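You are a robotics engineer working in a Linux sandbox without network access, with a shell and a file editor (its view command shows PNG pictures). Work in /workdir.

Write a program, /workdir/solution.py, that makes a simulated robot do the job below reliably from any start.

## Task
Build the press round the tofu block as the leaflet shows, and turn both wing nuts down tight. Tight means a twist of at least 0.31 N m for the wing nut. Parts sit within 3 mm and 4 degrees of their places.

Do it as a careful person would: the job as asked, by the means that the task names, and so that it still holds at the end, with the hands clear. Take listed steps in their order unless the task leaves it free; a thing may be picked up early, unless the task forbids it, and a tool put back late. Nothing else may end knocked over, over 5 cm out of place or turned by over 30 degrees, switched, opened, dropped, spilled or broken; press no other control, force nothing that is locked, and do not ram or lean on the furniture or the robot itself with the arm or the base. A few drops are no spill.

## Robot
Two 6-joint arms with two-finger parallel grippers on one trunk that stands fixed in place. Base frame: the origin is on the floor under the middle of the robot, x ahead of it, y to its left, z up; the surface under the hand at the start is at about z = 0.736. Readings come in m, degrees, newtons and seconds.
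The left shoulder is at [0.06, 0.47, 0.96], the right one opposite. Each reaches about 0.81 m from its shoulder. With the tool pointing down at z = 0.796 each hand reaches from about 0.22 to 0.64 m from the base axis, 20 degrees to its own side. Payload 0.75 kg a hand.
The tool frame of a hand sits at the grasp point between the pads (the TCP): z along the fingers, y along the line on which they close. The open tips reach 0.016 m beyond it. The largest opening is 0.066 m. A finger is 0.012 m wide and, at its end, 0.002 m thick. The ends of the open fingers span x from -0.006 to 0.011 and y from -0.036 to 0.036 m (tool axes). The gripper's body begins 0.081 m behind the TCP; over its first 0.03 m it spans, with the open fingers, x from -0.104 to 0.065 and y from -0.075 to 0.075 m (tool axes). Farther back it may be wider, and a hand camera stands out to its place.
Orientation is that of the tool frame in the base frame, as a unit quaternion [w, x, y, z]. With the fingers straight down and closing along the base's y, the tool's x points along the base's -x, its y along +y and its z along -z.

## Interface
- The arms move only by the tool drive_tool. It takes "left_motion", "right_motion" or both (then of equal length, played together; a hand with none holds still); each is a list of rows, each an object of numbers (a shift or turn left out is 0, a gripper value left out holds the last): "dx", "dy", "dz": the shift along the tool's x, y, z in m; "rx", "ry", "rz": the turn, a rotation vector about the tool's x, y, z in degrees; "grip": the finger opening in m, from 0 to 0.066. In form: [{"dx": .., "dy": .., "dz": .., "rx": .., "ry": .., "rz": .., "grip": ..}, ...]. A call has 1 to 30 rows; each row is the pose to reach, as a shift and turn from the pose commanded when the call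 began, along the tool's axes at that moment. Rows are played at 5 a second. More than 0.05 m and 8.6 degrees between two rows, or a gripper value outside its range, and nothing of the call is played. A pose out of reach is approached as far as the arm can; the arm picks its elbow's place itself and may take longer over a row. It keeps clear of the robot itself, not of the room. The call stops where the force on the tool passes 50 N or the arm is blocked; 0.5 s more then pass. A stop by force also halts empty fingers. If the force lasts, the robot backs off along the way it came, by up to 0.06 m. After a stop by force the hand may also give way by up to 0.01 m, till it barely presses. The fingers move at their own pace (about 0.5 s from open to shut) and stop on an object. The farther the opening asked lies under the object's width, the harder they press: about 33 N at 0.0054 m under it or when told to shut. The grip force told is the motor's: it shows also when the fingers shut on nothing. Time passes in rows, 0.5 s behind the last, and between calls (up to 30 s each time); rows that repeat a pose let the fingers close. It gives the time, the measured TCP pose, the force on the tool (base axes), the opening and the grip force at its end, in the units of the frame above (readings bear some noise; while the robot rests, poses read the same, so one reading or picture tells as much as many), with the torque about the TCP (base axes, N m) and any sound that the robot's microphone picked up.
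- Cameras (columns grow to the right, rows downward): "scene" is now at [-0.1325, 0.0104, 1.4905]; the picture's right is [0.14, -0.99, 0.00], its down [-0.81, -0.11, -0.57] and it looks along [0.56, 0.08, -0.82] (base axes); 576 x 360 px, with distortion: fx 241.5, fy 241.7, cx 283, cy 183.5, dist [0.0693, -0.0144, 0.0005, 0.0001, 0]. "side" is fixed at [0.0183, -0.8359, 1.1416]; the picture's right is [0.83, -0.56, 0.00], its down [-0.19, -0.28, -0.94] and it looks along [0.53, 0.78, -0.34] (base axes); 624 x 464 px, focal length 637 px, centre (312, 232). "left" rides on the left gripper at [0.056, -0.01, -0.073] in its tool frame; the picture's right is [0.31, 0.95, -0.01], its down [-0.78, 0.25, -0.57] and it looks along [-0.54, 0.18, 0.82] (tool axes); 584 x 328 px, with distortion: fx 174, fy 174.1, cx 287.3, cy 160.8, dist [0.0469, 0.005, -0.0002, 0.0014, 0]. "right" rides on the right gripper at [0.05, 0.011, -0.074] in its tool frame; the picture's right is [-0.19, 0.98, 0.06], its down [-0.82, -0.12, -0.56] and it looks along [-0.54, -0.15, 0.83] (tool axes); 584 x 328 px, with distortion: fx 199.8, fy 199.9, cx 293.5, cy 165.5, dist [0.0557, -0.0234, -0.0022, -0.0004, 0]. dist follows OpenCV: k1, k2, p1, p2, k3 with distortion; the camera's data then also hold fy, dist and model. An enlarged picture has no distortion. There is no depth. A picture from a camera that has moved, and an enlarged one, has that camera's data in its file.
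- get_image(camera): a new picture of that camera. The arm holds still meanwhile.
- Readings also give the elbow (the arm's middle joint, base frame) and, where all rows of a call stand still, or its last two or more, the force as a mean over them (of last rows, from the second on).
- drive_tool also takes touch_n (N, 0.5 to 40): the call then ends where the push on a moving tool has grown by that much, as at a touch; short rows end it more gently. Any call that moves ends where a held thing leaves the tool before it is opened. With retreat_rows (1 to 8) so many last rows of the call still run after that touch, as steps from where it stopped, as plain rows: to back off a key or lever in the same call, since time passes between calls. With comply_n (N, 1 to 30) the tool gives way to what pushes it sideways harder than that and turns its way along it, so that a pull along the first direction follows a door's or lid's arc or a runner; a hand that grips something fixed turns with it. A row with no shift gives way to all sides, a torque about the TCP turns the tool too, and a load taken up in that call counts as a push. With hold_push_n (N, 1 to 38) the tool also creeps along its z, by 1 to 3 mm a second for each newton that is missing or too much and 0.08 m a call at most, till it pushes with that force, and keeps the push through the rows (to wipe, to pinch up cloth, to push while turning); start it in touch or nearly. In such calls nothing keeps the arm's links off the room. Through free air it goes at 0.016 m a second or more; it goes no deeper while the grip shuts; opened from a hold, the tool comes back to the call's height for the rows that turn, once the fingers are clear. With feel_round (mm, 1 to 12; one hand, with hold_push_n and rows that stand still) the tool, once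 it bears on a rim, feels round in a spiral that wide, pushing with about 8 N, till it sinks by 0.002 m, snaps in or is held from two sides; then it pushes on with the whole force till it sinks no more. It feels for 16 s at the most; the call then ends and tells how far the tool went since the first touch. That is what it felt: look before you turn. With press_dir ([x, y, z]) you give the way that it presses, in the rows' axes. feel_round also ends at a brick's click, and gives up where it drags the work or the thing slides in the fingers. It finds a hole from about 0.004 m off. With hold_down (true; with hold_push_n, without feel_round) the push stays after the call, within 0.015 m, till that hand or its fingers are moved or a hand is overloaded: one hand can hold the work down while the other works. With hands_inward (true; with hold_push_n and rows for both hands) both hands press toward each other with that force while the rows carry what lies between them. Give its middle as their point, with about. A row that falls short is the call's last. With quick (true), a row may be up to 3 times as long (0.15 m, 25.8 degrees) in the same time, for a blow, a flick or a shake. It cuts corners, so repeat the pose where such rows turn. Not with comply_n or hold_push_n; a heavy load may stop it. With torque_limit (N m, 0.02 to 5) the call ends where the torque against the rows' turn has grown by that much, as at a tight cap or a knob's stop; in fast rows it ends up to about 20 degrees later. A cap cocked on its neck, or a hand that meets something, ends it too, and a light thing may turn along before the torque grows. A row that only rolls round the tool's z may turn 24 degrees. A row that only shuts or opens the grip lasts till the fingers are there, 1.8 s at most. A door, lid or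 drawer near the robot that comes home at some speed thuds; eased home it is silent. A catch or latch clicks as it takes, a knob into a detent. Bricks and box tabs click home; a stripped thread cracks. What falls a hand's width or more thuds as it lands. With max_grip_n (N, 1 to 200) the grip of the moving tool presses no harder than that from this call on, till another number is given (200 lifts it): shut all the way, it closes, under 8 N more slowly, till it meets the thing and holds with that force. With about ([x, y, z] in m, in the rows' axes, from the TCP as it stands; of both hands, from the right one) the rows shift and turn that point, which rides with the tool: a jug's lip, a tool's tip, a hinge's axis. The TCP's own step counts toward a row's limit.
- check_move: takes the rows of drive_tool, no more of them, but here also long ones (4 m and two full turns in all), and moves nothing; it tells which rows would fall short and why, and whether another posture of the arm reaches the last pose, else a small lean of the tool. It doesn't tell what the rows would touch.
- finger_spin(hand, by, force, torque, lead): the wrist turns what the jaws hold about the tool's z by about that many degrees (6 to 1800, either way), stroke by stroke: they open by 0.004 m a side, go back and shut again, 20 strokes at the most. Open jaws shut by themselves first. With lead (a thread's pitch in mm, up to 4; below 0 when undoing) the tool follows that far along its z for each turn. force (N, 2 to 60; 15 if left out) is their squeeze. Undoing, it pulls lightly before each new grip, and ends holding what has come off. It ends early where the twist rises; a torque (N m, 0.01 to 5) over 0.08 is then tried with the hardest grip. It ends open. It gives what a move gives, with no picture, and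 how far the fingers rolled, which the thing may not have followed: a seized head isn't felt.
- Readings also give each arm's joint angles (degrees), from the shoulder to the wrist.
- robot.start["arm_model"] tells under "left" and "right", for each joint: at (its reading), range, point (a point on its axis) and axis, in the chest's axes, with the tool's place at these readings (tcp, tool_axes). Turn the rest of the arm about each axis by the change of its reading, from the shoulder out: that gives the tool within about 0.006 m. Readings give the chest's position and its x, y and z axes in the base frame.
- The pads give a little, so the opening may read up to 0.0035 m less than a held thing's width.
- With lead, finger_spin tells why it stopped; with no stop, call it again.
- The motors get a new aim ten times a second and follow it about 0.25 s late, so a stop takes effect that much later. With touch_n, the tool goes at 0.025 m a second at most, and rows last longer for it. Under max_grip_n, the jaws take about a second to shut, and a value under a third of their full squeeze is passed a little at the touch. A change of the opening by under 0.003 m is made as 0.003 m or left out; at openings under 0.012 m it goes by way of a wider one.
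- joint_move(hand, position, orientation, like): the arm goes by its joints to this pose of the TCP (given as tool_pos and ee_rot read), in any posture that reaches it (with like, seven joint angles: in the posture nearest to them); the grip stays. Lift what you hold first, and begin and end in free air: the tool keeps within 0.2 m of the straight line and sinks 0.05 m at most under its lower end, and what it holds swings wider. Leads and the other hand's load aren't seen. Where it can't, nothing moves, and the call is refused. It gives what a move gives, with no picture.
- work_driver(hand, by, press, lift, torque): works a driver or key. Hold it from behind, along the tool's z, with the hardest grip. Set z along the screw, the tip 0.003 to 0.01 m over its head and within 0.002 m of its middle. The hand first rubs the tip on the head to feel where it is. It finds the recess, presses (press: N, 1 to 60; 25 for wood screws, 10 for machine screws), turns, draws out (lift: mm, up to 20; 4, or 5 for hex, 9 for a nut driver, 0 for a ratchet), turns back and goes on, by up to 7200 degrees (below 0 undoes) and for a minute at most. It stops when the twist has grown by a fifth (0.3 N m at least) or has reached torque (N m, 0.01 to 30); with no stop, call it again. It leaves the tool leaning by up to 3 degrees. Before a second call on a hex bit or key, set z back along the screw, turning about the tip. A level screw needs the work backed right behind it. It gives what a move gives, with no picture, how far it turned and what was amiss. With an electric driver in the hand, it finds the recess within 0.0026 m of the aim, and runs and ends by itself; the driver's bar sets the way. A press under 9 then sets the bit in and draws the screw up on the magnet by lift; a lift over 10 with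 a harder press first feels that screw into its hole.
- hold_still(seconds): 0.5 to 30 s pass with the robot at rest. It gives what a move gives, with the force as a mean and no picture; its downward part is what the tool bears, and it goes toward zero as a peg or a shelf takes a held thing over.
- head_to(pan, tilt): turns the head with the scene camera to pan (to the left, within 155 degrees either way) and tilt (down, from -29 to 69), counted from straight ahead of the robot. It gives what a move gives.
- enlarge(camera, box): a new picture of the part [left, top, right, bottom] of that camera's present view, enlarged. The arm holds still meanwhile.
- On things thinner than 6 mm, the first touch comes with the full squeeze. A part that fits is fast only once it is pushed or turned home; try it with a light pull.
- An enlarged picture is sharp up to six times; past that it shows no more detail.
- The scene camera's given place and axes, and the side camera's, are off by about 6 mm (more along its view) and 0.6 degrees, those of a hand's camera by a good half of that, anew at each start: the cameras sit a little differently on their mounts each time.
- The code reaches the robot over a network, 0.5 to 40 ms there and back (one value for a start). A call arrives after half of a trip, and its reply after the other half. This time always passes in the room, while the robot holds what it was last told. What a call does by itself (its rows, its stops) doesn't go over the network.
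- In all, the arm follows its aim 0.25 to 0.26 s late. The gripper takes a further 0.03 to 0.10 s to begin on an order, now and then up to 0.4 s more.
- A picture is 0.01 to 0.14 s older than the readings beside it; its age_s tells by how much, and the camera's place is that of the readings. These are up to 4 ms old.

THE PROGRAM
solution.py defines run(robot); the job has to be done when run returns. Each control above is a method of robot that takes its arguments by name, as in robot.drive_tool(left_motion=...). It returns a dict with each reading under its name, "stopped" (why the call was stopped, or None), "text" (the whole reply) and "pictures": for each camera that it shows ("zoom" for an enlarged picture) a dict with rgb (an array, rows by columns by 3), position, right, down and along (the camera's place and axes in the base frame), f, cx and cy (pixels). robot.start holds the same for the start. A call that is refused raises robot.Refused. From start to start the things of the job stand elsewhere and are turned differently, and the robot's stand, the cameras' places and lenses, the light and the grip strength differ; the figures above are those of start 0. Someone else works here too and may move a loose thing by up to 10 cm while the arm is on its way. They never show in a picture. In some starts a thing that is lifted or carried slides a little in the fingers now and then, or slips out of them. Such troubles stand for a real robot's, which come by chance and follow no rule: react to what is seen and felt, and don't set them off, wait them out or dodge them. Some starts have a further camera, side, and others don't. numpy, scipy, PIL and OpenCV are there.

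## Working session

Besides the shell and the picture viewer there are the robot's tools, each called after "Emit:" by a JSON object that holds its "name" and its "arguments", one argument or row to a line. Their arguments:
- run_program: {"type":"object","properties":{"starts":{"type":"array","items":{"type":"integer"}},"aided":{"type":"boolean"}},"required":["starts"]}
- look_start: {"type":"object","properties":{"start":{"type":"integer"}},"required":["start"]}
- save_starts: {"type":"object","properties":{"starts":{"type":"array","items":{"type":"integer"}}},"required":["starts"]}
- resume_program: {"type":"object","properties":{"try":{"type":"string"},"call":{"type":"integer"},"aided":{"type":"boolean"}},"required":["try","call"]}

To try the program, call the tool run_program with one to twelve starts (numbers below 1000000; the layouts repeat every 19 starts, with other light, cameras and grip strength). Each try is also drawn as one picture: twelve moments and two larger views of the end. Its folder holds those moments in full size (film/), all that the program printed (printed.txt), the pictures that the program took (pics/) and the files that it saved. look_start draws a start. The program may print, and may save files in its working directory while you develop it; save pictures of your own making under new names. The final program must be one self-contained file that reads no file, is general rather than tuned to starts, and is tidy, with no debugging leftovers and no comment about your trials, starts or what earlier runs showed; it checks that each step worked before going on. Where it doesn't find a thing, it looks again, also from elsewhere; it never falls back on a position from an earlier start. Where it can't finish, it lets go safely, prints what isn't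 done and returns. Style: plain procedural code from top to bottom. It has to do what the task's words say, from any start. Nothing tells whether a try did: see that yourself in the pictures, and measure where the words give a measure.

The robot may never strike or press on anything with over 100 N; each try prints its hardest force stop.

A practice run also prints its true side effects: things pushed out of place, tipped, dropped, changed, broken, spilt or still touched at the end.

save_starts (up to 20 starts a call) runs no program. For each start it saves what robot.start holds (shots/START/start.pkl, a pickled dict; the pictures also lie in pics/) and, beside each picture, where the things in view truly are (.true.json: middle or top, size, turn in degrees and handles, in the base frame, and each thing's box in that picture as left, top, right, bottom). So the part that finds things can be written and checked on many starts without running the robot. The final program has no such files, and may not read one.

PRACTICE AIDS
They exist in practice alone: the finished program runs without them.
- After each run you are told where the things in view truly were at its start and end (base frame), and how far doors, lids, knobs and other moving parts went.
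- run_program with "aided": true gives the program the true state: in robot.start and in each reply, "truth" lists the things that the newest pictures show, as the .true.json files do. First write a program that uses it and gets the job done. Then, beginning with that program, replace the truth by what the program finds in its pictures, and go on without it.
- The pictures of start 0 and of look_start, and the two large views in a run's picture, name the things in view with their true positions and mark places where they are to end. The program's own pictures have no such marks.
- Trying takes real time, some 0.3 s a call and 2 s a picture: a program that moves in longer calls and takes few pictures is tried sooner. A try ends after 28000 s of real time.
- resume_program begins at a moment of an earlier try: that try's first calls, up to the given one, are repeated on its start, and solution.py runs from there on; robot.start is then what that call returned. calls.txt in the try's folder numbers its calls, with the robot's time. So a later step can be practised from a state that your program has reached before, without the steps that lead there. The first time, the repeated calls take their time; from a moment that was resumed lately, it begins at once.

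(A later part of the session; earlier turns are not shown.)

```bash
cd /workdir && cat src/a_geometry.py src/f_motion.py src/i_steps.py; cat x1.py; cat build.py devlog.py
```

```text
"""Builds the tofu press round the tofu block and tightens both wing nuts.

The parts are found by fitting their shapes to the edges in the pictures. The same fit tells where a hand truly is
and how a part sits in its fingers, so every part is aimed by sight and checked once it has been let go.
"""
import itertools

import cv2
import numpy as np
from scipy.ndimage import gaussian_filter1d
from scipy.spatial import ConvexHull
from scipy.spatial.transform import Rotation

MM = 0.001
DEG = np.pi / 180
X, Y, Z = np.eye(3)
TABLE = 0.736


class Failed(Exception):
    """A step did not work."""


# ---------------------------------------------------------------- geometry

def unit(v):
    return v / (np.linalg.norm(v, axis=-1, keepdims=True) + 1e-12)


def length(v):
    return float(np.linalg.norm(v))


def wrap(angle, period=2 * np.pi):
    return (angle + period / 2) % period - period / 2


def ramp(value, low, high):
    return np.clip((value - low) / (high - low), 0, 1)


def interpolate(wanted, marks, rows):
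    return np.stack([np.interp(wanted, marks, column) for column in np.transpose(rows)], 1)


def shift(by):
    pose = np.eye(4)
    pose[:3, 3] = by
    return pose


def turn(vector, about=(0, 0, 0)):
    pose = np.eye(4)
    pose[:3, :3] = cv2.Rodrigues(np.array(vector, float))[0]
    pose[:3, 3] = about - pose[:3, :3] @ about
    return pose


def turn_vector(pose):
    return Rotation.from_matrix(pose[:3, :3]).as_rotvec()


def inverse(pose):
    result = np.eye(4)
    result[:3, :3] = pose[:3, :3].T
    result[:3, 3] = -pose[:3, 3] @ pose[:3, :3]
    return result


def carry_points(pose, points):
    return np.asarray(points) @ pose[:3, :3].T + pose[:3, 3]


def twist(vector, about):
    """The motion that turns by vector[3:] about a point and shifts by vector[:3]."""
    return shift(vector[:3]) @ turn(vector[3:], about)


def difference(pose, goal):
    """The shift and turn that take pose to goal."""
    return np.r_[goal[:3, 3] - pose[:3, 3], turn_vector(goal @ inverse(pose))]


def turned_like(seat, pose):
    """The seat, turned end for end if the pose is."""
    return seat @ turn(Z * np.pi * (pose[:3, 0] @ seat[:3, 0] < 0))


def offset_from(pose, seat):
    return difference(turned_like(seat, pose), pose)


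def between(pose, goal, share):
    return twist(difference(pose, goal) * share, pose[:3, 3]) @ pose


def yaw_of(pose):
    return np.arctan2(pose[1, 0], pose[0, 0])


def level_pose(place, yaw):
    return shift(place) @ turn(Z * yaw)


# ---------------------------------------------------------------- moving the arms
# A joint comes to rest short of its command, by an amount that depends on the way it went. The command leads by that.

SIDES = ("left", "right")
OPEN, HOVER = 0.066, 0.035
WEIGHTS = {"tofu": 2.5, "plate": 0.8, "bar": 0.8, "wide side": 0.5, "wide end": 0.3, "narrow side": 0.25}


def new_arm(start, side):
    model = start["arm_model"][side]
    chest = shift(start["chest position"])
    chest[:3, :3] = np.transpose(start["chest axes"])
    tool = shift(model["tcp"])
    tool[:3, :3] = Rotation.from_matrix(np.transpose(model["tool_axes"])).as_matrix()
    arm = dict(side=side, shoulder=carry_points(chest, model["point"][1]), error=0 * ERROR_SPREAD,
               doubt=np.diag(ERROR_SPREAD ** 2), mount=inverse(chest @ tool) @ camera_pose(start["pictures"][side]),
               grey=table_grey(start["pictures"][side]), learned=np.zeros((2, 6)), grip=OPEN, held=None)
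    note_readings(arm, start)
    return arm


def note_readings(arm, reply):
    side = arm["side"]
    arm["angles"] = reply[side + "_joint angles"]
    sense = -1 if side == "left" else 1
    joints = np.delete(arm["angles"], 2) * [sense, 1, 1, sense, 1, sense] * DEG
    frames = arm_frames(arm, joints)
    place = frames[-1, :3, 3]
    rates = np.cross(np.einsum("nij,nj->ni", frames[:-1, :3, :3], JOINT_AXES), place - frames[:-1, :3, 3]).T
    arm["joints"] = joints + np.linalg.pinv(rates) @ (reply[side + "_tool_pos"] - place)
    arm["opening"] = reply[side + "_width"]
    arm["twist"] = float(frames[-1, :3, 2] @ reply[side + "_ft_torque"])


def leads(arm, joints):
    """By how much the command must lead each joint when it falls (first row) and when it grows (second row)."""
    forearm = FOREARM * np.sin(joints[1] + joints[2])
    radius = UPPER_ARM * np.sin(joints[1] + UPPER_ARM_LEAN) + forearm
    usual = [[-0.3, -4.2 * radius, -3.3 * forearm, -0.07, -0.3, -0.2], [0.3, -0.45, -0.1, 0.07, -0.15, 0.2]]
    weight = WEIGHTS.get(arm["held"]["kind"], 0) if arm["held"] else 0
    return (usual - 0.4 * weight * np.r_[0, radius, forearm, 0, 0, 0]) * DEG + arm["learned"]


def take_command(cell, arm):
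    """Commands the arm to stay where it is, so that its command is known."""
    arm["command"] = arm["joints"] + leads(arm, arm["joints"]).mean(0)
    pose = arm_frames(arm, arm["command"])[-1]
    orientation = np.roll(Rotation.from_matrix(pose[:3, :3]).as_quat(), 1)
    try:
        note_readings(arm, cell["robot"].joint_move(hand=arm["side"], position=pose[:3, 3].tolist(),
                                                    orientation=orientation.tolist(), like=arm["angles"]))
    except cell["robot"].Refused:
        arm["command"] = arm["joints"]


def play(cell, tracks, **options):
    """Plays rows of joint commands, given as (arm, rows) for one arm or both. Rows that are too long are split."""
    tracks = [(arm, np.r_[[arm["command"]], commands]) for arm, commands in tracks]
    marks = np.r_[0, np.cumsum(np.ceil(np.max([row_counts(arm, commands, 0.048) for arm, commands in tracks], 0)))]
    for first in range(1, int(marks[-1]) + 1, 30):
        motions = {}
        for arm, commands in tracks:
            origin = inverse(arm_frames(arm, arm["command"])[-1])
            motions[arm["side"] + "_motion"] = rows = []
            for command in interpolate(np.arange(first, marks[-1] + 1)[:30], marks, commands):
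                step = origin @ arm_frames(arm, command)[-1]
                values = np.r_[step[:3, 3], turn_vector(step) / DEG, arm["grip"]]
                rows.append(dict(zip(("dx", "dy", "dz", "rx", "ry", "rz", "grip"), values.tolist())))
                arm["command"] = command
        reply = cell["robot"].drive_tool(**motions, **options)
        for arm in cell["arms"]:
            note_readings(arm, reply)
        if reply["stopped"] or "out of reach" in reply["text"]:
            for arm in cell["arms"]:
                take_command(cell, arm)
            raise Failed(reply["stopped"] or "a hand could not reach its aim")


def row_counts(arm, path, pace):
    """How many rows each leg of a joint path takes at so many metres a row. A hand that only rolls may go faster."""
    poses = [arm_frames(arm, joints)[-1] for joints in path]
    steps = np.array([difference(a, b) for a, b in zip(poses, poses[1:])])
    fastest = 7.5 * DEG + 0.2 * pace if np.ptp(path[:, :5], axis=0).any() else 20 * DEG
    turns = np.linalg.norm(steps[:, 3:], axis=1) / min(fastest, pace / 0.12)
    return np.maximum(np.linalg.norm(steps[:, :3], axis=1) / pace, turns) + 1e-6


def follow(cell, paths, pace, learn=True):
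    """Moves through joint readings, given as (arm, path) for one arm or both, easing in and out."""
    legs = len(paths[0][1])
    marks = np.linspace(0, legs, legs * int(np.ceil(16 / legs)) + 1)
    fine = [interpolate(marks, np.arange(legs + 1), np.r_[[arm["joints"]], path]) for arm, path in paths]
    counts = np.max([row_counts(arm, path, pace) for (arm, _), path in zip(paths, fine)], 0)
    rows = int(counts.sum() + 3)
    speeds = np.minimum(np.minimum(np.arange(rows), np.arange(rows)[::-1]) + 1, 3)
    progress = np.r_[0, np.cumsum(speeds)] / speeds.sum() * counts.sum()
    tracks, ways = [], []
    for (arm, _), path in zip(paths, fine):
        aims = interpolate(progress, np.r_[0, np.cumsum(counts)], path)
        commands, way = [arm["command"]], np.zeros(6)
        for before, aim in zip(aims, aims[1:]):
            way = np.where(abs(aim - before) > 1e-7, np.sign(aim - before), way)
            commands.append(np.where(way == 0, commands[-1], aim + np.choose(way > 0, leads(arm, aim))))
        tracks.append((arm, commands[1:] + commands[-1:] * 2))
        ways.append(way)
    play(cell, tracks)
    if learn:
        for (arm, _), path, way in zip(paths, fine, ways):
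            short = np.clip(path[-1] - arm["joints"], -DEG, DEG) * (way != 0)
            gain = 0.3 + np.r_[0.4, 0.4, 0.3, 0, 0, 0.15] * [way < 0, way > 0]
            arm["learned"] = np.clip(arm["learned"] + gain * short, -2 * DEG, 2 * DEG)


def straight_path(arm, goal):
    pose = hand_pose(arm)
    path = joints_for(arm, np.array([between(pose, goal, share) for share in np.linspace(0, 1, 9)[1:]]))
    path[:, 5] = np.unwrap(np.r_[arm["joints"][5], path[:, 5]])[1:]
    return np.clip(path, LOWEST - 0.7 * DEG, HIGHEST + 0.7 * DEG)


def move_straight(cell, arm, goal, pace):
    follow(cell, [(arm, straight_path(arm, goal))], pace)


def rise(cell, arm):
    move_straight(cell, arm, shift(Z * HOVER) @ hand_pose(arm), 8 * MM)


def set_grip(cell, arm, opening, force=200):
    """Moves the fingers. A gentle squeeze is built up slowly, which takes some seconds."""
    arm["grip"] = float(np.clip(opening, 0, OPEN))
    for limit in [5] * 4 * (force < 10) + [force] * (3 if force < 10 else 1):
        play(cell, [(arm, [arm["command"]] * 4)], max_grip_n=limit)
        print('      grip', arm["opening"] / MM, cell["robot"].last[arm["side"] + "_gripper_force"]) if force < 10 else None


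def weighed_misses(pose, goal, points):
    """How far points that ride with the tool are from their goals; height and slant count less than the rest."""
    shifts = (carry_points(goal, points) - carry_points(pose, points)) * [1, 1, 0.3]
    return np.r_[shifts.ravel() / np.sqrt(len(points)), 0.02 * difference(pose, goal)[3:]]


def step_to(cell, arm, goal, points, in_air=True, press=0.0):
    """A short, exact move of points that ride with the tool. Stiff joints stay still where the wrist can make up.

    press is how much farther down the shoulder alone is sent.
    """
    joints = joints_for(arm, goal)
    joints[5] = arm["joints"][5] + wrap(joints[5] - arm["joints"][5])
    limited = np.clip(joints, LOWEST - 0.7 * DEG, HIGHEST + 0.7 * DEG)
    still = abs(limited - arm["joints"]) < np.r_[(0.15, 0, 0.7) if in_air else (0.4, 0, 1.5), 0, 0, 0] * DEG
    free = ~still & (limited == joints)
    joints = np.where(still, arm["joints"], limited)
    misses = [weighed_misses(true_pose(arm, joints + 1e-5 * way), goal, points) for way in np.eye(7, 6)]
    joints[free] += np.linalg.lstsq((misses[6] - np.array(misses[:6])[free]).T / 1e-5, misses[6])[0]
    joints[1] += press / length((goal[:3, 3] - arm["shoulder"])[:2])
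    if abs(joints[1] - arm["joints"][1]) < 0.07 * DEG:
        joints[1] = arm["joints"][1]
    follow(cell, [(arm, [joints])], 4 * MM, in_air)


def level_misses(arm, goal, points, change=0):
    return (carry_points(goal, points) - carry_points(true_pose(arm, arm["joints"] + change), points))[:, :2]


def steer(cell, arm, goal, points, keep, radius=0.0):
    """Brings points that ride with the tool over their goals by the wrist alone, by way of a circle if it has a radius.

    keep is the share of the joints' strain that is kept up against friction. With none, the wrist goes slack while
    the arm presses on.
    """
    misses = np.array([level_misses(arm, goal, points, 1e-5 * way).ravel() for way in np.eye(7, 6)[3:]])
    circle = np.r_[ring_ways(10 if radius else 1) * radius, np.zeros((2, 3))][:, :2]
    changes = (misses[3] + np.tile(circle, len(points))) @ np.linalg.pinv((misses[3] - misses[:3]) / 1e-5, 0.05)
    strain = np.clip(arm["command"] - arm["joints"], -DEG, DEG)
    eased = arm["joints"] + keep * strain + (1 - keep) * leads(arm, arm["joints"]).mean(0)
    play(cell, [(arm, np.r_[(eased if keep else arm["command"])[:3], eased[3:]] + np.c_[0 * changes, changes])])


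def centre(cell, arm, goal, points, tolerance, keep):
    for _ in range(8):
        print('      centre', difference(goal, hand_pose(arm)) / U6, '%.1f' % (np.linalg.norm(level_misses(arm, goal, points), axis=1).max() / MM))
        if np.linalg.norm(level_misses(arm, goal, points), axis=1).max() < tolerance:
            return
        steer(cell, arm, goal, points, keep)


def height_over(arm, goal, points):
    return (carry_points(hand_pose(arm), points) - carry_points(goal, points))[:, 2].mean()


def line_up(cell, arm, goal, points, tolerance, in_air=True):
    for _ in range(3):
        step_to(cell, arm, goal, points, in_air)
        if -1.5 * MM < height_over(arm, goal, points) < 2.5 * MM:
            break
    centre(cell, arm, goal, points, tolerance, 0.5)


def sink(cell, arm, goal, points, lowest_height=0.5 * MM):
    """Goes down till the points are that high over their goals or meet a light resistance. Gives their height."""
    wanted = height = height_over(arm, goal, points)
    while height > lowest_height and height - wanted < 3 * MM:
        wanted, likely = min(wanted, height + 1.2 * MM) - 2.2 * MM, height - 1.2 * MM
        step_to(cell, arm, shift(Z * likely) @ goal, points, False, likely - wanted)
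        height = height_over(arm, goal, points)
        print('      sink %.1f' % (wanted / MM), difference(goal, hand_pose(arm)) / U6)
    return height


# ---------------------------------------------------------------- taking a part and setting it down

def grip_force(part):
    return 9 if part["kind"] == "tofu" else 200


def part_ends(part):
    return np.array([-X, X]) * 0.8 * part["shape"]["corners"][:, 0].max()


def load_ends(arm):
    return carry_points(arm["hold"], part_ends(arm["held"]))


def see_load(cell, arm, factor=1):
    """Sees how the load sits in the fingers now; factor widens the search. Tells whether it was seen."""
    part, tool = arm["held"], hand_pose(arm)
    if part["kind"] == "tofu":
        part["shape"] = finished(tofu_shape(np.clip(arm["opening"] / cell["size"], 40, 50)), cell["size"])
    part["pose"] = tool @ arm["hold"]
    spread = factor * np.r_[1.5 * MM, 0.5 * MM, 1.5 * MM, 1 * DEG, 2.5 * DEG, 0.7 * DEG]
    seen = arm["opening"] > 1.5 * MM and look(cell, arm, part, spread, tool[:3, :3], carry_points(tool, Z * 0.012))
    arm["hold"] = inverse(hand_pose(arm)) @ part["pose"]
    return seen


def look_at_lying(cell, arm, part):
    """Sees where a part lies. Its turn doesn't show if it is round, and is then left as it was."""
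    before, shape = dict(part), part["shape"]
    spread, axes = np.r_[3 * MM, 3 * MM, 0, 0, 0, 3 * DEG], part["pose"][:3, :3]
    if axes[2, 2] < 1 - 1e-9:
        spread = np.r_[1, 1, 1, 1 / shape["top"], 1 / shape["span"], 1 / shape["span"]] * 1.5 * MM
    if not look(cell, arm, part, spread, axes):
        raise Failed(f"the {part['kind']} is not where it was")
    if part["kind"] == "collar":
        part["pose"] = part["pose"] @ turn(Z * yaw_of(inverse(part["pose"]) @ before["pose"]))
< truncated lines 351-363 >
...ifference(hand_pose(arm), goal)
        if length(miss[:3]) < tolerance:
            break
    else:
        raise Failed(f"the fingers did not get round the {part['kind']}")
    set_grip(cell, arm, 0, force)
    print('   pick miss', miss / U6, 'opening', arm["opening"] / MM, 'of', grip["width"] / MM)
    if arm["opening"] < 0.8 * grip["width"] - 4 * MM:
        raise Failed(f"the fingers missed the {part['kind']}")
    arm.update(held=part, hold=inverse(hand_pose(arm)) @ part["pose"], taken_from=part["pose"])


def take_hold(cell, arm, part, grip, force):
    park(cell, arm)
    arm["grip"], cell["last grips"] = grip["opening"], [(part, grip["pose"])]
    travel(cell, arm, joints_for(arm, shift(Z * HOVER) @ part["pose"] @ grip["pose"]))
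    look_at_lying(cell, arm, part)
    if not len(pick_options(cell, arm, part, subset(grip, None))["cost"]):
        raise Failed(f"the {part['kind']} has shifted")
    close_round(cell, arm, part, grip, force)


def check_load(cell, arm, factor=1):
    """Looks at the load, and fails if it has slid so far that the fingers barely have it."""
    if not see_load(cell, arm, factor):
        raise Failed(f"the {arm['held']['kind']} is not seen in the fingers")
    if carry_points(arm["taken_from"] @ inverse(arm["hold"]), FINGERTIP)[2] > arm["shallowest"]:
        raise Failed(f"the {arm['held']['kind']} has slid in the fingers")


def pick_up(cell, arm, part, grip):
    take_hold(cell, arm, part, grip, grip_force(part))
    arm["hold"] = inverse(grip["settled"]) @ grip["pose"] @ arm["hold"]
    arm["shallowest"] = carry_points(part["pose"] @ grip["pose"], FINGERTIP)[2] + 0.5 * grip["depth"] + 2 * MM
    rise(cell, arm)
    forget_error(arm, LOCAL, 3)
    check_load(cell, arm, 2)


def let_go(cell, arm, hover=HOVER):
    """Stops pressing, opens the fingers as far as there is room, and draws them off along their faces."""
    part, pose = arm["held"], hand_pose(arm)
    slack = np.minimum(arm["command"], arm["joints"] + leads(arm, arm["joints"]).mean(0))
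    play(cell, [(arm, [np.where(np.arange(6) == 1, slack, arm["command"])])])
    if part:
        part.update(pose=pose @ arm["hold"], shape=cell["shapes"].get(part["kind"], part["shape"]))
    openings = np.clip(arm["opening"] + np.r_[9, 26, 16, 12, 7] * MM, 0.013, OPEN)
    set_grip(cell, arm, openings[room_costs(arm, np.array([pose] * 5), openings, obstacles(cell), 0.012).argmin()])
    arm["held"] = None
    print('      opened', arm['opening'] / MM)
    move_straight(cell, arm, shift(hover * (Z - pose[2, 1] * pose[:3, 1])) @ pose, 5 * MM)
    forget_error(arm, LOCAL, 3)


def set_down(cell, arm, spot):
    travel(cell, arm, np.clip(joints_for(arm, shift(Z * HOVER) @ spot @ inverse(arm["hold"])), LOWEST, HIGHEST))
    see_load(cell, arm, 2)
    goal, ends = spot @ inverse(arm["hold"]), load_ends(arm)
    line_up(cell, arm, shift(Z * 8 * MM) @ goal, ends, 2 * MM)
    sink(cell, arm, goal, ends, 0)
    let_go(cell, arm)


def free_spot(cell, arm, near):
    """Where to leave the load near that pose, the tofu on its dish, and whether it comes to stand there."""
    part, tool, best = arm["held"], inverse(arm["hold"]), (np.inf, arm["taken_from"], False)
    rests, extras = rest_options(arm, part, tool[None], np.array([arm["opening"]]))
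    for (extra, rest), yaw in itertools.product(sorted(zip(extras[:, 0], rests), key=lambda pair: pair[0]), (0, np.pi)):
        if extra + 2 < best[0]:
            part["pose"] = level_pose(np.r_[near[:2, 3], 0], yaw_of(near) + yaw) @ rest
            on_dish = [dish["pose"] @ level_pose(Z * (DISH_FLOOR * MM - TABLE), yaw) @ rest
                       for dish in parts_of(cell, "dish") if part["kind"] == "tofu"]
            spots = np.reshape(on_dish + list(free_motions(cell, [part]) @ part["pose"]), (-1, 4, 4))
            costs = extra + hand_costs(arm, spots @ tool, arm["opening"] + 0.01, obstacles(cell, part), 7 * MM)
            costs[1:] += 20 * len(on_dish)
            costs += np.linalg.norm((spots - near)[:, :2, ::3], axis=1) @ [0.3, 3] * (10 if near[2, 2] > 0.9 else 1)
            best = min([best] + [(cost, spot, extra < 10) for cost, spot in zip(costs, spots)], key=lambda one: one[0])
    print('   spot', best[0], best[2], (best[1][:3, 3] - Z * TABLE) / MM, Rotation.from_matrix(best[1][:3, :3]).as_euler('ZYX') / DEG)
    return best[1:]


def put_away(cell, arm, near):
    part = arm["held"]
    spot, stands = free_spot(cell, arm, near)
    set_down(cell, arm, spot)
    if stands:
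        spot = level_pose(np.r_[spot[:2, 3], lowest(part["shape"], spot)], yaw_of(spot))
    part["pose"] = shift((centre_of(part) - centre_of(dict(part, pose=spot))) * [1, 1, 0]) @ spot


def stage(cell, plan):
    """Slides or carries a part to another spot on the table."""
    arm, part, grip, spot = plan["arm"], plan["part"], plan["grip"], plan["spot"]
    if plan["slide"]:
        take_hold(cell, arm, part, grip, min(grip_force(part), 20))
        part.setdefault("home", part["pose"])
        offsets = [inverse(part["pose"]) @ other["pose"] for other in plan["group"]]
        follow(cell, [(arm, joints_for(arm, shift(Z * MM) @ plan["tools"]))], 6 * MM, False)
        let_go(cell, arm)
        set_poses(plan["group"], twist(difference(spot, part["pose"]) * [1, 1, 0, 0, 0, 1], spot[:3, 3]) @ spot @ offsets)
    else:
        pick_up(cell, arm, part, grip)
        put_away(cell, arm, spot)
    review(cell)


def press_on(cell, arm, part, tool):
    """Presses the shut fingertips on the part, in that pose of the tool."""
    park(cell, arm)
    arm["grip"], touch = 0.0, inverse(part["pose"]) @ tool
    cell["last grips"] = [(part, touch)]
    travel(cell, arm, joints_for(arm, shift(Z * 0.015) @ tool))
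    look_at_lying(cell, arm, part)
    goal = part["pose"] @ touch
    line_up(cell, arm, shift(Z * 7 * MM) @ goal, [FINGERTIP], 1.5 * MM)
    sink(cell, arm, goal, [FINGERTIP], -2 * MM)
    step_to(cell, arm, hand_pose(arm), [FINGERTIP], False, 0.027 * length((goal[:3, 3] - arm["shoulder"])[:2]) ** 2)
    print('   pressing', difference(goal, hand_pose(arm)) / U6, cell['robot'].last[arm['side'] + '_contact_force'])


def drag(cell, plan):
    arm, part = plan["arm"], plan["part"]
    press_on(cell, arm, part, plan["tool"])
    path = straight_path(arm, plan["drag"] @ hand_pose(arm))
    follow(cell, [(arm, path + np.eye(6)[1] * 1.2 * DEG)], 4 * MM, False)
    part["pose"] = plan["drag"] @ part["pose"]
    rise(cell, arm)
    review(cell)

T0=time.time()
def measure(cell,tag):
    B=cell['base']; v=[press_view(cell)]; press=press_parts(cell)
    refit(cell,v,press,2*MM,1.5*DEG)
    for i in range(2): fit(v,press[:4],[sliding(p,0.7*MM,0.6*DEG) for p in press[:4]],cell['parts'][:0]+press[4:])
    print('M',tag,'t%.0f'%cell['robot'].last['time'],'base %.1f %.1f %.1f'%(*B['pose'][:2,3]/MM,yaw_of(B['pose'])/DEG),*['%s %.2f %.2f'%(p['kind'],*((p['pose']-B['pose'])[:2,3]/MM)) for p in press[1:4]],'h %.1f'%(nut_height(cell,press[-1])/MM))
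MODE=dict(slow=0,roll=1); _sg=set_grip; _rh=roll_hands
def set_grip(cell,arm,opening,force=200):
    if MODE['slow'] and opening<0.02:
        w=(WING_SPAN if opening==0 else 16.5)*cell['size']
        for arm['grip'],limit in ((w+10*MM,200),(opening,5),(opening,5),(opening,200)):
            play(cell,[(arm,[arm['command']]*4)],max_grip_n=limit); print('      slow t%.1f'%cell['robot'].last['time'],arm['opening']/MM,cell['robot'].last[arm['side']+'_gripper_force'])
    else: _sg(cell,arm,opening,force)
def roll_hands(cell,nuts,heading,*a,**k):
    if 'torque_limit' in k and not MODE['roll']: return True
    return _rh(cell,nuts,heading,*a,**k)
def run(robot):
    import traceback
    global straighten
    for k in ('narrow side','wide end','wide side','narrow end'): del STEPS[k]
    STEPS['plate']=(STEPS['plate'][0],0,()); straighten=inspect
    for k in ('narrow side board','wide end board','wide side board','narrow end board'): del KIND[k]
    try:
        cell=begin(robot); bad=0
        while steps_left(cell)[0] not in('dish','tightening'):
            try: do_step(cell,steps_left(cell)[0],0); save(cell)
            except Failed as e:
                print('Trouble',e); bad+=1; recover(cell)
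                if bad>3: raise
            if len(cell['built'])>2: park(cell); measure(cell,'built%d'%len(cell['built']))
        inspect(cell); nuts=built_nuts(cell)
        for nut in nuts: reach_nut(cell,nut)
        for i in range(3): measure(cell,'rest')
        for slow,roll in [(0,0),(1,0)]*4+[(0,1),(1,1)]*4:
            MODE.update(slow=slow,roll=roll); turn_nuts(cell,nuts)
            for nut in nuts: look_at_nut(cell,nut,0.4)
            measure(cell,'slow%d_roll%d'%(slow,roll))
        for nut in nuts: rise(cell,nut['arm'])
    except Exception as e: print(traceback.format_exc()); say('EXC',repr(e)[:200])
    say('real %.0f'%(time.time()-T0))
# build.py [script.py|-] [run_dir call]  -> dev solution.py
import sys,glob,pickle,zlib,base64,json
from dev import loadpic
s=''.join(open(f).read() for f in sorted(glob.glob('/workdir/src/*.py')))+open('/workdir/devlog.py').read()
if len(sys.argv)>2:
    run=sys.argv[2]; cell=pickle.load(open('%s/cell%03d.pkl'%(run,int(sys.argv[3])),'rb')); st=run.split('start')[1].split('_')[0].strip('/')
    first=sorted(glob.glob(f'/workdir/runs/*_start{st}/pics/000_left.png'))[0]
    pics={c:loadpic(first.replace('left',c)) for c in('left','right','scene')}
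    for p in pics.values(): p['rgb']=p['rgb'].shape
    s+='CALL=%d\n'%int(sys.argv[3])
    s+='STATE=%r\n'%base64.b64encode(zlib.compress(pickle.dumps((cell,pics))))
if sys.argv[1]!='-': s+=open(sys.argv[1]).read()
open('/workdir/solution.py','w').write(s); compile(s,'s','exec')
import pickle, time
np.set_printoptions(suppress=True, linewidth=200, precision=1)
U6=np.r_[[MM]*3,[DEG]*3]
class Log:
    def __init__(s, robot):
        s.robot=robot; s.start=robot.start; s.Refused=robot.Refused; s.n=globals().get('CALL',0); s.last=None
        s.f=open('log.pkl','wb'); s.rec('start',{},robot.start)
    def rec(s,name,kw,r):
        r=dict(r); r['n']=s.n; r['pictures']={k:{a:b for a,b in v.items() if a!='rgb'} for k,v in r.get('pictures',{}).items()}
        pickle.dump((name,kw,r),s.f); s.f.flush()
    def __getattr__(s,name):
        if name.startswith('__'): raise AttributeError(name)
        def f(**kw):
            s.n+=1
            r=getattr(s.robot,name)(**kw); s.rec(name,kw,r)
            if 'time' in r: s.last=r
            if r.get('stopped'): print('  [%d] STOP'%s.n,name,r['stopped'])
            snd=[k+': '+str(v) for k,v in r.items() if 'sound' in k.lower() or 'heard' in k.lower() or 'out of reach' in k]
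            if snd: print('  [%d]'%s.n,snd)
            return r
        return f
import zlib, base64, builtins
_OUT=open('out.txt','w')
def print(*a): builtins.print(*a,file=_OUT,flush=True)
def say(*a): print(*a); builtins.print(*a)
_fit_hand=fit_hand; ROB=[None]; _make_view=make_view
def make_view(picture,grey,pose,*a):
    v=_make_view(picture,grey,pose,*a); v['rgb']=undistorted(picture,pose)[0].clip(0,255).astype(np.uint8); return v
def _overlay(view,bodies,others):
    im=cv2.resize(view['rgb'],None,fx=2,fy=2,interpolation=cv2.INTER_CUBIC)
    s=visible_samples(view,list(bodies),list(others)+view.get('hiding',[]),5)
    for p,c in zip(s['pixel'],s['crease']):
        q=((p+0.5)*2-0.5).round().astype(int)
        im[max(q[1],0):q[1]+2,max(q[0],0):q[0]+2]=(0,255,255) if c else (255,0,255)
    return im
def fit_hand(arm,own,other,bodies,freedoms,others=()):
    P=true_pose(arm,own[0]['joints']); r=_fit_hand(arm,own,other,bodies,freedoms,others)
    if freedoms:
        n=ROB[0].n; t=freedoms[-1]['members'][0]
        for i,v in enumerate(own+other): cv2.imwrite('look%03d_%d.jpg'%(n,i),_overlay(v,bodies,others)[...,::-1])
        print('  [%d] look'%n,t['kind'],'m %.2f/%d'%(t['match'],t['seen']),'views',*['%.2f'%v['match'] for v in own+other],'hand',(difference(P,r[0])/U6).round(1),'moved',(freedoms[-1]['basis']@freedoms[-1]['amount']/U6).round(1))
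    return r
KIND={'tofu block':'tofu','narrow side board':'narrow side','wide end board':'wide end','wide side board':'wide side','narrow end board':'narrow end','pressing plate':'plate','cross bar':'bar','press collar':'collar','wing nut':'nut'}
def truth(cell,out=None):
    if 'truth' not in cell['robot'].start: return
    T=cell['robot'].get_image(camera='scene')['truth']; b=[t for t in T if t['name']=='press base']
    if not b: return
    B=inverse(level_pose(np.r_[b[0]['centre'][:2],b[0]['foot_top_z'][0]],b[0]['yaw']*DEG)); r=[]
    for t in T:
        k=KIND.get(t['name']); p=carry_points(B,np.r_[t['centre'][:2],t['foot_top_z'][0]])
        if k and abs(p[0])<.135 and abs(p[1])<.075:
            d,pl=min((((p-np.array(pl[:3])*cell['size'])/MM,pl) for pl in STEPS[k][0]),key=lambda d:length(d[0])); a=wrap(t['yaw']-b[0]['yaw']-pl[3],180)*(k not in('nut','collar'))
            r.append(''.join(w[0] for w in k.split())+(' %.1f'%length(d) if length(d)<2.3 and abs(a)<3 else ' !(%.1f %.1f %.1f %.0f)'%(*d,a)))
    (out or print)('   TRUE yaw',b[0]['yaw'],*r)
def save(cell):
    truth(cell)
    c={k:v for k,v in cell.items() if k not in('robot','shapes','press view')}; sh=[p.pop('shape') for p in cell['parts']]
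    c['sizes']=[s['size'] for s in sh]
    open('cell%03d.pkl'%cell['robot'].n,'wb').write(pickle.dumps(c)); print('  checkpoint',cell['robot'].n)
    for p,s in zip(cell['parts'],sh): p['shape']=s
def reshape(cell):
    cell['shapes']=part_shapes(cell['size'])
    for p,s in zip(cell['parts'],cell['sizes']): p['shape']=finished(dish_shape(),s) if p['kind']=='dish' else cell['shapes'][p['kind']]
_new_cell=new_cell; CELL=[None]
def new_cell(robot):
    if 'STATE' in globals():
        cell,pics=pickle.loads(zlib.decompress(base64.b64decode(STATE))); cell['robot']=robot; reshape(cell); cell.setdefault('rebuilt',False)
        robot.start=dict(robot.start,pictures={k:dict(v,rgb=np.zeros(v['rgb'],np.uint8)) for k,v in pics.items()})
    else: cell=_new_cell(robot)
    CELL[0]=cell; return cell
def begin(robot):
    robot=ROB[0]=Log(robot); cell=new_cell(robot)
    if not cell['fixtures']: survey(cell,0); save(cell)
    return cell
_tg=tumbled_guesses
def tumbled_guesses(views,shape,middle,known):
    open('near%03d.pkl'%ROB[0].n,'wb').write(zlib.compress(pickle.dumps(([{k:(x.astype(np.float16) if k in('tones','paints') else x) for k,x in v.items()} for v in views],shape,middle,known)),1)); _tg.views=views
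    return _tg(views,shape,middle,known)
_fn=find_near
def find_near(cell,kind,spot):
    r=_fn(cell,kind,spot); print('  [%d] NEAR'%ROB[0].n,kind,spot/MM,r)
    if r:
        for i,v in enumerate(_tg.views): cv2.imwrite('near%03d_%d.jpg'%(ROB[0].n,i),_overlay(v,cell['parts'][-1:],cell['parts'][:-1])[...,::-1])
    return r
def gd(g):
    P=g['pose']; z=P[:3,2]; return 'at %s tilt %.0f lean %.0f w%.0f o%.0f'%((carry_points(P,[.0027,0,.016])/MM).round(),np.arctan2(z[0],-z[2])/DEG,np.arcsin(z[1])/DEG,g['width']/MM,g['opening']/MM)
```

```bash
cd /workdir && cat src/g_look.py
```

```text
# ---------------------------------------------------------------- looking

PART_COUNTS = {"tofu": 1, "wide side": 2, "plate": 1, "narrow side": 2, "bar": 1, "wide end": 2, "narrow end": 2,
               "collar": 2, "nut": 2}
REVERSIBLE = ("tofu", "wide side", "wide end", "bar", "collar")
UPPER_ARM_SHAPE, FOREARM_SHAPE = box_shape((-35, -45, 0), (95, 45, 335)), box_shape((-32, -35, -310), (32, 35, 25))


def hand_body(arm, margin=1.5 * MM):
    return dict(shape=gripper_shape(arm["opening"], arm["mount"][:3, 3]), pose=hand_pose(arm), margin=margin)


def finger_body(arm):
    body = hand_body(arm, 0.8 * MM)
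    body["shape"]["solids"] = body["shape"]["solids"][:4]
    return body


def arm_bodies(cell):
    bodies = []
    for arm in cell["arms"]:
        frames = twist(arm["error"][WHOLE], MIDDLE) @ arm_frames(arm, arm["joints"])
        bodies += [hand_body(arm, 3 * MM), dict(shape=UPPER_ARM_SHAPE, pose=frames[1]),
                   dict(shape=FOREARM_SHAPE, pose=frames[3])]
    return bodies


def enlarged(cell, name, pose, points):
    """An enlarged picture in which that camera, at that pose, shows these points."""
    picture = cell["robot"].start["pictures"][name]
    whole = np.array(picture["rgb"].shape[1::-1])
    pixels = project(dict(pose=pose, f=picture["f"], centre=(picture["cx"], picture["cy"])), points)[0]
    size = whole * np.clip((np.ptp(pixels, axis=0) / whole).max(), 1 / 6, 0.98)
    corner = np.clip((pixels.min(0) + pixels.max(0) - size) / 2, 0, whole - size)
    return cell["robot"].enlarge(camera=name, box=np.r_[corner, corner + size].astype(int).tolist())["pictures"]["zoom"]


def scene_view(cell, points):
    pose = cell["scene"]["pose"]
    return make_view(enlarged(cell, "scene", pose, points), cell["scene"]["grey"], pose, arm_bodies(cell), cell["parts"])


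def hand_view(cell, arm, points=None):
    side, pose = arm["side"], hand_pose(arm) @ arm["mount"]
    if points is None:
        picture = cell["robot"].get_image(camera=side)["pictures"][side]
    else:
        picture = enlarged(cell, side, pose, points)
    return dict(make_view(picture, arm["grey"], pose, [finger_body(arm)], cell["parts"]), joints=arm["joints"])


def table_views(cell):
    return [scene_view(cell, box_corners((NEAR, y - 0.3, TABLE), (FAR, y + 0.3, TABLE + 0.03))) for y in (-0.3, 0, 0.3)]


def fit_hand(arm, own_views, other_views, bodies, freedoms, others=()):
    """A fit in which the hand may be elsewhere than thought. Gives the tool's pose and the doubt about it."""
    joints = own_views[0]["joints"]
    tool = dict(pose=true_pose(arm, joints))
    riders = [tool] + [body for body in bodies if body is arm["held"]]
    for view in own_views:
        view["pose"], view["hiding"][0]["pose"] = tool["pose"] @ arm["mount"], tool["pose"]
        riders += [view, view["hiding"][0]]
    effects = error_effects(arm, joints)
    free = freedom(riders, tool["pose"][:3, 3], effects @ arm["doubt"] @ effects.T)
    fit(own_views + other_views, bodies, [free] + freedoms, others)
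    return tool["pose"], free["doubt"]


def resize(cell, size):
    cell.update(size=size, shapes=part_shapes(size))
    for part in cell["parts"]:
        part["shape"] = cell["shapes"][part["kind"]]


def find_base(cell, views):
    """Finds the base; how far off it seems tells the size of all the parts."""
    eye = cell["scene"]["pose"][:3, 3]
    found = []
    for size in np.arange(0.93, 1.14, 0.05) * MM:
        for base in search(views[1:2], part_shapes(size)["base"], 0, [], 1):
            fit(views, [base], [freedom([base], base["pose"][:3, 3], [0.02, 0.01, 0.02, 0, 0, DEG])])
            factor = (eye[2] - TABLE) / (eye[2] - base["pose"][2, 3])
            base["pose"][:3, 3] = eye + (base["pose"][:3, 3] - eye) * factor
            found.append(dict(base, kind="base", size=size * factor))
    cell["base"] = max(found, key=lambda base: base["match"], default=dict(match=0))
    if cell["base"]["match"] < 0.7:
        raise Failed("the base was not found")
    cell["parts"] = [cell["base"]]
    resize(cell, cell["base"]["size"])


def missing_kinds(cell):
    return [kind for kind, count in PART_COUNTS.items() for _ in range(count - len(parts_of(cell, kind)))]


def standing_height(kind):
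    return DISH_FLOOR * MM if kind == "tofu" else 0


def find_standing_parts(cell, views):
    for kind in missing_kinds(cell):
        found = search(views, cell["shapes"][kind], standing_height(kind), cell["parts"], 6)
        if found and found[0]["match"] > 0.86:
            cell["parts"].append(dict(found[0], kind=kind))
        if not found or found[0]["match"] < 0.9: print('  search', kind, [('%.2f' % f['match'], (f['pose'][:3, 3] / MM).round()) for f in found[:2]])


def find_dish(cell):
    """Finds the dish under the tofu, and its size, unless it shows better where it was."""
    tofu, known = parts_of(cell, "tofu")[0], parts_of(cell, "dish")
    cell["parts"] = [part for part in cell["parts"] if not among(part, known)]
    view = scene_view(cell, centre_of(tofu) + ring_ways(8) * 0.11)
    pose = level_pose(np.r_[centre_of(tofu)[:2], TABLE], yaw_of(tofu["pose"]))
    dishes = [dict(kind="dish", shape=finished(dish_shape(), size * MM), pose=pose) for size in np.arange(0.93, 1.13, 0.02)]
    for dish in dishes:
        fit([view], [dish], [sliding(dish, 8 * MM, 5 * DEG)], cell["parts"])
    print('  dish', [round(d['match'], 2) for d in known + dishes])
    cell["parts"].append(max(known + dishes, key=lambda dish: dish["match"]))
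    cell["parts"][-1].update({"home": dish["home"] for dish in known if "home" in dish})


def parts_of(cell, kind):
    return [part for part in cell["parts"] if part["kind"] == kind]


def forget_part(cell, part):
    cell["parts"] = [other for other in cell["parts"] if other is not part]


def press_parts(cell):
    return [cell["base"]] + cell["built"]


def loose_parts(cell):
    return [part for part in cell["parts"] if not among(part, press_parts(cell))]


def lookout_joints(arm):
    """High poses from which a hand's camera sees its side of the table."""
    side = np.sign(arm["shoulder"][1])
    poses = []
    for x, y, tilt, aside, spin in ((0.42, 0.33, 0, 0, -130), (0.58, 0.33, 15, 15, -60), (0.52, 0.18, 20, -20, 0),
                                    (0.42, 0.08, 25, 15, 70), (0.36, 0.17, 0, -10, 140)):
        bearing = np.arctan2(side * y - arm["shoulder"][1], x - arm["shoulder"][0])
        poses.append(level_pose((x, side * y, TABLE + 0.21), bearing) @ turn(np.r_[aside, -tilt, 0] * DEG)
                     @ turn(Y * np.pi) @ turn(-Z * side * spin * DEG))
    return joints_for(arm, np.array(poses))


def relearn(arm, sightings, stretch):
    forget_error(arm, slice(None))
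    forget_error(arm, STRETCH, stretch)
    for view, free in sightings:
        tool = view["pose"] @ inverse(arm["mount"])
        learn_error(arm, view["joints"], tool, free["doubt"])
        forget_error(arm, LOCAL)


def calibrate(cell, scene_views):
    """Finds where the cameras truly sit, how the arms err, and how large the parts truly are."""
    parts, sightings = cell["parts"], []
    for arm in cell["arms"]:
        views = []
        for joints in lookout_joints(arm):
            follow(cell, [(arm, [joints])], 0.045)
            views.append(hand_view(cell, arm))
        park(cell)
        on_tool = [dict(view, pose=arm["mount"], hiding=[]) for view in views]
        fit(on_tool, [dict(finger_body(arm), pose=np.eye(4), margin=0)],
            [freedom(on_tool, arm["mount"][:3, 3], [3 * MM] * 3 + [0.25 * DEG] * 3)])
        arm["mount"] = on_tool[0]["pose"]
        good = []
        for least, view in itertools.product((0.7, 0.55, 0.45), views):
            if not among(view, good):
                tool, doubt = fit_hand(arm, [view], [], parts, [])
                if view["match"] > least:
                    learn_error(arm, view["joints"], tool, doubt)
                    forget_error(arm, LOCAL, 4)
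                    good.append(view)
        if len(good) < 3:
            raise Failed(f"the {arm['side']} hand's camera did not find the parts")
        sightings.append([(view, freedom([view] + view["hiding"], view["hiding"][0]["pose"][:3, 3],
                                         [2 * MM] * 3 + [0.5 * DEG] * 3)) for view in good])
    head = freedom(scene_views + [cell["scene"]], cell["base"]["pose"][:3, 3], [2 * MM] * 3 + [0.6 * DEG] * 3)
    fit(scene_views + [view for own in sightings for view, _ in own], parts,
        [head] + [free for own in sightings for _, free in own] + [sliding(part, 2 * MM, 2 * DEG) for part in parts[1:]],
        rounds=4, guess=False)
    for arm, own in zip(cell["arms"], sightings):
        relearn(arm, own, 1)
    factor = 1 / (1 + np.mean([arm["error"][STRETCH] for arm in cell["arms"]]))
    for thing in parts + scene_views + [cell["scene"]] + [view for own in sightings for view, _ in own]:
        thing["pose"] = stretched(thing["pose"], factor)
    resize(cell, cell["size"] * factor)
    for arm, own in zip(cell["arms"], sightings):
        relearn(arm, own, 0.2)


def survey(cell, pan):
    """Finds the parts and gets to know the robot's errors, with the head turned so many degrees to the left."""
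    robot = cell["robot"]
    for arm in cell["arms"]:
        forget_error(arm, slice(None))
        take_command(cell, arm)
    follow(cell, [(arm, [parked_joints(arm)]) for arm in cell["arms"]], 0.045)
    robot.head_to(pan=pan, tilt=50)
    picture = robot.get_image(camera="scene")["pictures"]["scene"]
    cell.update(parts=[], scene=dict(pose=camera_pose(picture), grey=table_grey(picture)))
    views = table_views(cell)
    find_base(cell, views)
    find_standing_parts(cell, views)
    calibrate(cell, views)
    robot_frame = twist(np.mean([arm["error"][WHOLE] for arm in cell["arms"]], 0), MIDDLE)
    cell["front"] = carry_points(robot_frame, (0.225, 0, TABLE)) * [1, 1, 0] + Z * TABLE
    cell["fixtures"] = [dict(shape=box_shape((-400, -700, 0), corner), pose=shift(cell["front"]))
                        for corner in ((5, 700, 15), (-44, 700, 140))]
    review(cell)


def set_poses(bodies, poses):
    for body, pose in zip(bodies, poses):
        body["pose"] = pose


def wider_and_wider(members):
    """Yields how widely to search. A long part is also tried farther along, since its long edges suit anywhere."""
    yield from (1, 4)
    for slide in (-0.035, 0.035) * int(members[0]["shape"]["span"] > 0.04):
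        motion = shift(slide * members[0]["pose"][:3, 0])
        set_poses(members, [motion @ member["pose"] for member in members])
        yield 4


def look(cell, arm, target, spread, axes=np.eye(3), about=None):
    """Fits the hand, the target and the parts round it to new pictures. Tells whether the target was there.

    spread is how far the target is likely to have shifted and turned, along these axes and about that point.
    """
    middle, base = centre_of(target), cell["base"]
    radius = max(target["shape"]["span"] + 0.03, 0.06)
    frame = middle + ring_ways(8) * radius
    own = [hand_view(cell, arm)] + ([hand_view(cell, arm, middle + ring_ways(8) * 0.045)] if radius < 0.07 else [])
    scene = scene_view(cell, np.r_[frame + Z * 0.02, frame - Z * 0.06])
    near = [part for part in cell["parts"] if length(centre_of(part) - middle) < 0.15 + part["shape"]["span"]]
    press, before = press_parts(cell), [part["pose"] for part in cell["parts"]]
    best, members = dict(match=0.62, poses=before), press if target is base else [target]
    for factor in wider_and_wider(members):
        freedoms = [sliding(part, 0.5 * MM, 0.4 * DEG) for part in near if not among(part, [target, base])]
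        if target is not base:
            freedoms.append(freedom(press, base["pose"][:3, 3], factor * np.r_[1.5 * MM, 1.5 * MM, 0, 0, 0, 0.6 * DEG]))
        freedoms.append(freedom(members, middle if about is None else about, factor * np.array(spread), axes))
        hand = fit_hand(arm, own, [scene], near, freedoms, [part for part in cell["parts"] if not among(part, near)])
        if target["seen"] > 12 and target["match"] > best["match"] + (0.05 if factor == 1 else 0.03 + 5 / target["seen"]):
            best = dict(match=target["match"], hand=hand, poses=[
                part["pose"] if part["match"] > 0.6 or among(part, press) else pose
                for part, pose in zip(cell["parts"], before)])
        set_poses(cell["parts"], before)
        if best["match"] > 0.88:
            break
    set_poses(cell["parts"], best["poses"])
    target["match"] = best["match"]
    if "hand" in best:
        learn_error(arm, arm["joints"], *best["hand"])
    return "hand" in best


def refit(cell, views, members, far, angle):
    """Fits parts that slide together, widening the search where needed. Tells whether the first of them was there."""
    lead, before = members[0], [part["pose"] for part in members]
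    best = dict(match=0.7, poses=before)
    for factor in wider_and_wider(members):
        fit(views, members, [freedom(members, lead["pose"][:3, 3], factor * np.r_[far, far, 0, 0, 0, angle])],
            [part for part in cell["parts"] if not among(part, members)])
        if lead["match"] > best["match"] + 0.05 or lead["seen"] < 8:
            best = dict(match=lead["match"], poses=[part["pose"] for part in members])
        set_poses(members, before)
        if best["match"] > 0.9:
            break
    set_poses(members, best["poses"])
    lead["match"] = best["match"]
    return best["poses"] is not before


def find_press_again(cell, views):
    base, press = cell["base"], press_parts(cell)
    for found in search(views, base["shape"], 0, loose_parts(cell), 4):
        motion = turned_like(found["pose"], base["pose"]) @ inverse(base["pose"])
        set_poses(press, [motion @ part["pose"] for part in press])
        if refit(cell, views, press, 3 * MM, 2 * DEG):
            return
    raise Failed("the base was not found")


def viewpoints(cell, arm, spot, count):
    """Joints for poses, well apart, in which the hand points at the spot from some way off and has a free view."""
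    poses = pinch_poses(spot, *combinations(range(0, 360, 30), (20, 38, 55), [0], (0, 90, 180, 270))) @ shift(-Z * 0.2)
    hidden = first_hits(spot, (poses @ arm["mount"])[:, :3, 3], cell["parts"])[0] < 1
    costs = hand_costs(arm, poses, OPEN, obstacles(cell), 0.03) + 2 * poses[:, 2, 2] + 5 * hidden
    costs[poses[:, 0, 3] - HAND * poses[:, 0, 2] < 0.2] = np.inf
    chosen = []
    while len(chosen) < count and np.isfinite(costs.min()):
        chosen.append(poses[costs.argmin()])
        costs += 6 * ramp(np.linalg.norm((poses - chosen[-1])[:, :3, 3], axis=1), 0.2, 0)
    return [joints_for(arm, pose) for pose in chosen]


def views_round(cell, arm, spot, radius, count):
    """Views of all within the radius of that spot, by the hand's camera from so many sides."""
    park(cell, arm)
    arm["grip"], views = OPEN, []
    for joints in viewpoints(cell, arm, spot, count):
        travel(cell, arm, joints)
        view = hand_view(cell, arm)
        tool, doubt = fit_hand(arm, [view], [], cell["parts"], [])
        if view["match"] > 0.7:
            learn_error(arm, arm["joints"], tool, doubt)
        views.append(hand_view(cell, arm, spot + ring_ways(8) * radius))
    return views


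def sweep_views(cell, arm):
    """Views by the hand's camera that cover its side of the table."""
    side = np.sign(arm["shoulder"][1])
    return [view for x, y in ((0.52, 0.06), (0.62, 0.35), (0.38, 0.48), (0.34, 0.2))
            for view in views_round(cell, arm, np.r_[x, side * y, TABLE + 0.01], 0.25, 1)]


def with_changes(cell, view):
    return dict(view, changed=changed_pixels(view, cell["press view"])) if "press view" in cell else view


def likely_spots(cell, shape, views, checked):
    """Up to three new points on the table where the views seem to show this shape, standing or lying.

    Far ones count less, since the leaflet there has pictures of the parts.
    """
    guesses = [guess for view in views for roll in (0, 90 * DEG)
               for guess in level_guesses(view, shape, 0, roll, cell["parts"])]
    spots = []
    for _, pose in sorted(guesses, key=lambda guess: 0.4 * ramp(guess[1][0, 3], 0.74, 0.79) - guess[0]):
        spot = centre_of(dict(shape=shape, pose=pose))
        if all(length(spot - other) > 0.7 * shape["span"] + 0.015 for other in spots + checked):
            spots.append(spot)
    return spots[:3]


def plainest_pose(kind, shape, pose):
    """Of the poses that look alike, the most upright one; a collar's x is level."""
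    if kind in REVERSIBLE and pose[2, 2] < 0:
        pose = pose @ turn(X * np.pi, Z * shape["top"] / 2)
    if kind == "collar":
        pose = pose @ turn(Z * np.arctan2(-pose[2, 0], pose[2, 1]))
    standing = level_pose(np.r_[centre_of(dict(shape=shape, pose=pose))[:2], TABLE], yaw_of(pose))
    return standing if abs(carry_points(standing - pose, shape["corners"])).max() < 2 * MM else pose


def find_near(cell, kind, spot):
    """Looks at that spot from several sides for a part that may lie anyhow. Tells whether it was there."""
    shape, known = cell["shapes"][kind], cell["parts"]
    radius = shape["span"] + 0.05
    park(cell)
    views = [with_changes(cell, scene_view(cell, spot + ring_ways(8) * radius))]
    views += views_round(cell, cell["arms"][int(spot[1] < 0)], spot, radius, 3)
    found = fitted_guesses(views, shape, tumbled_guesses(views, shape, spot, known), known, 8, True)
    found += search(views, shape, standing_height(kind), known, 3)
    for part in sorted(found, key=lambda part: -part["merit"]):
        print('  near', kind, '%.2f/%d' % (part["match"], part["seen"]), (centre_of(part) - Z * TABLE) / MM, Rotation.from_matrix(part["pose"][:3, :3]).as_euler('ZYX') / DEG) if part["merit"] == max(p["merit"] for p in found) else None
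        if part["match"] > 0.75 and gaps(shape, [part["pose"]], known)[0] > -4 * MM:
            cell["parts"].append(dict(part, kind=kind, pose=plainest_pose(kind, shape, part["pose"])))
            return True
    return False


def find_lost(cell, kind):
    """Looks for a part with the head's camera, and then with each hand's."""
    checked = []
    for arm in [None] + cell["arms"]:
        park(cell)
        views = sweep_views(cell, arm) if arm else [with_changes(cell, view) for view in table_views(cell)]
        spots = likely_spots(cell, cell["shapes"][kind], views, checked)
        if any(find_near(cell, kind, spot) for spot in spots):
            break
        checked += spots
    park(cell)


def review(cell):
    """Looks over the table with the arms away, and finds again whatever is not where it was thought to be."""
    park(cell)
    views, press = table_views(cell), press_parts(cell)
    if not refit(cell, views, press, 2 * MM, 1.5 * DEG):
        find_press_again(cell, views)
    loose = loose_parts(cell)
    before = [part["pose"] for part in loose]
    cell["parts"] = press + [part for part in loose_parts(cell)
                             if refit(cell, views, [part], 3 * MM, 3 * DEG) or part["kind"] == "dish"]
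    print('  review', *['%s %.2f %s%s' % (p['kind'], p['match'], (difference(b, p['pose']) / U6)[[0, 1, 5]], '' if among(p, cell['parts']) else ' LOST') for p, b in zip(loose, before) if p['match'] < .88 or length(difference(b, p['pose'])[:3]) > 1.5 * MM])
    dish_known = parts_of(cell, "tofu") and parts_of(cell, "dish")
    for kind in missing_kinds(cell):
        find_lost(cell, kind)
    if parts_of(cell, "tofu") and not dish_known:
        find_dish(cell)
```

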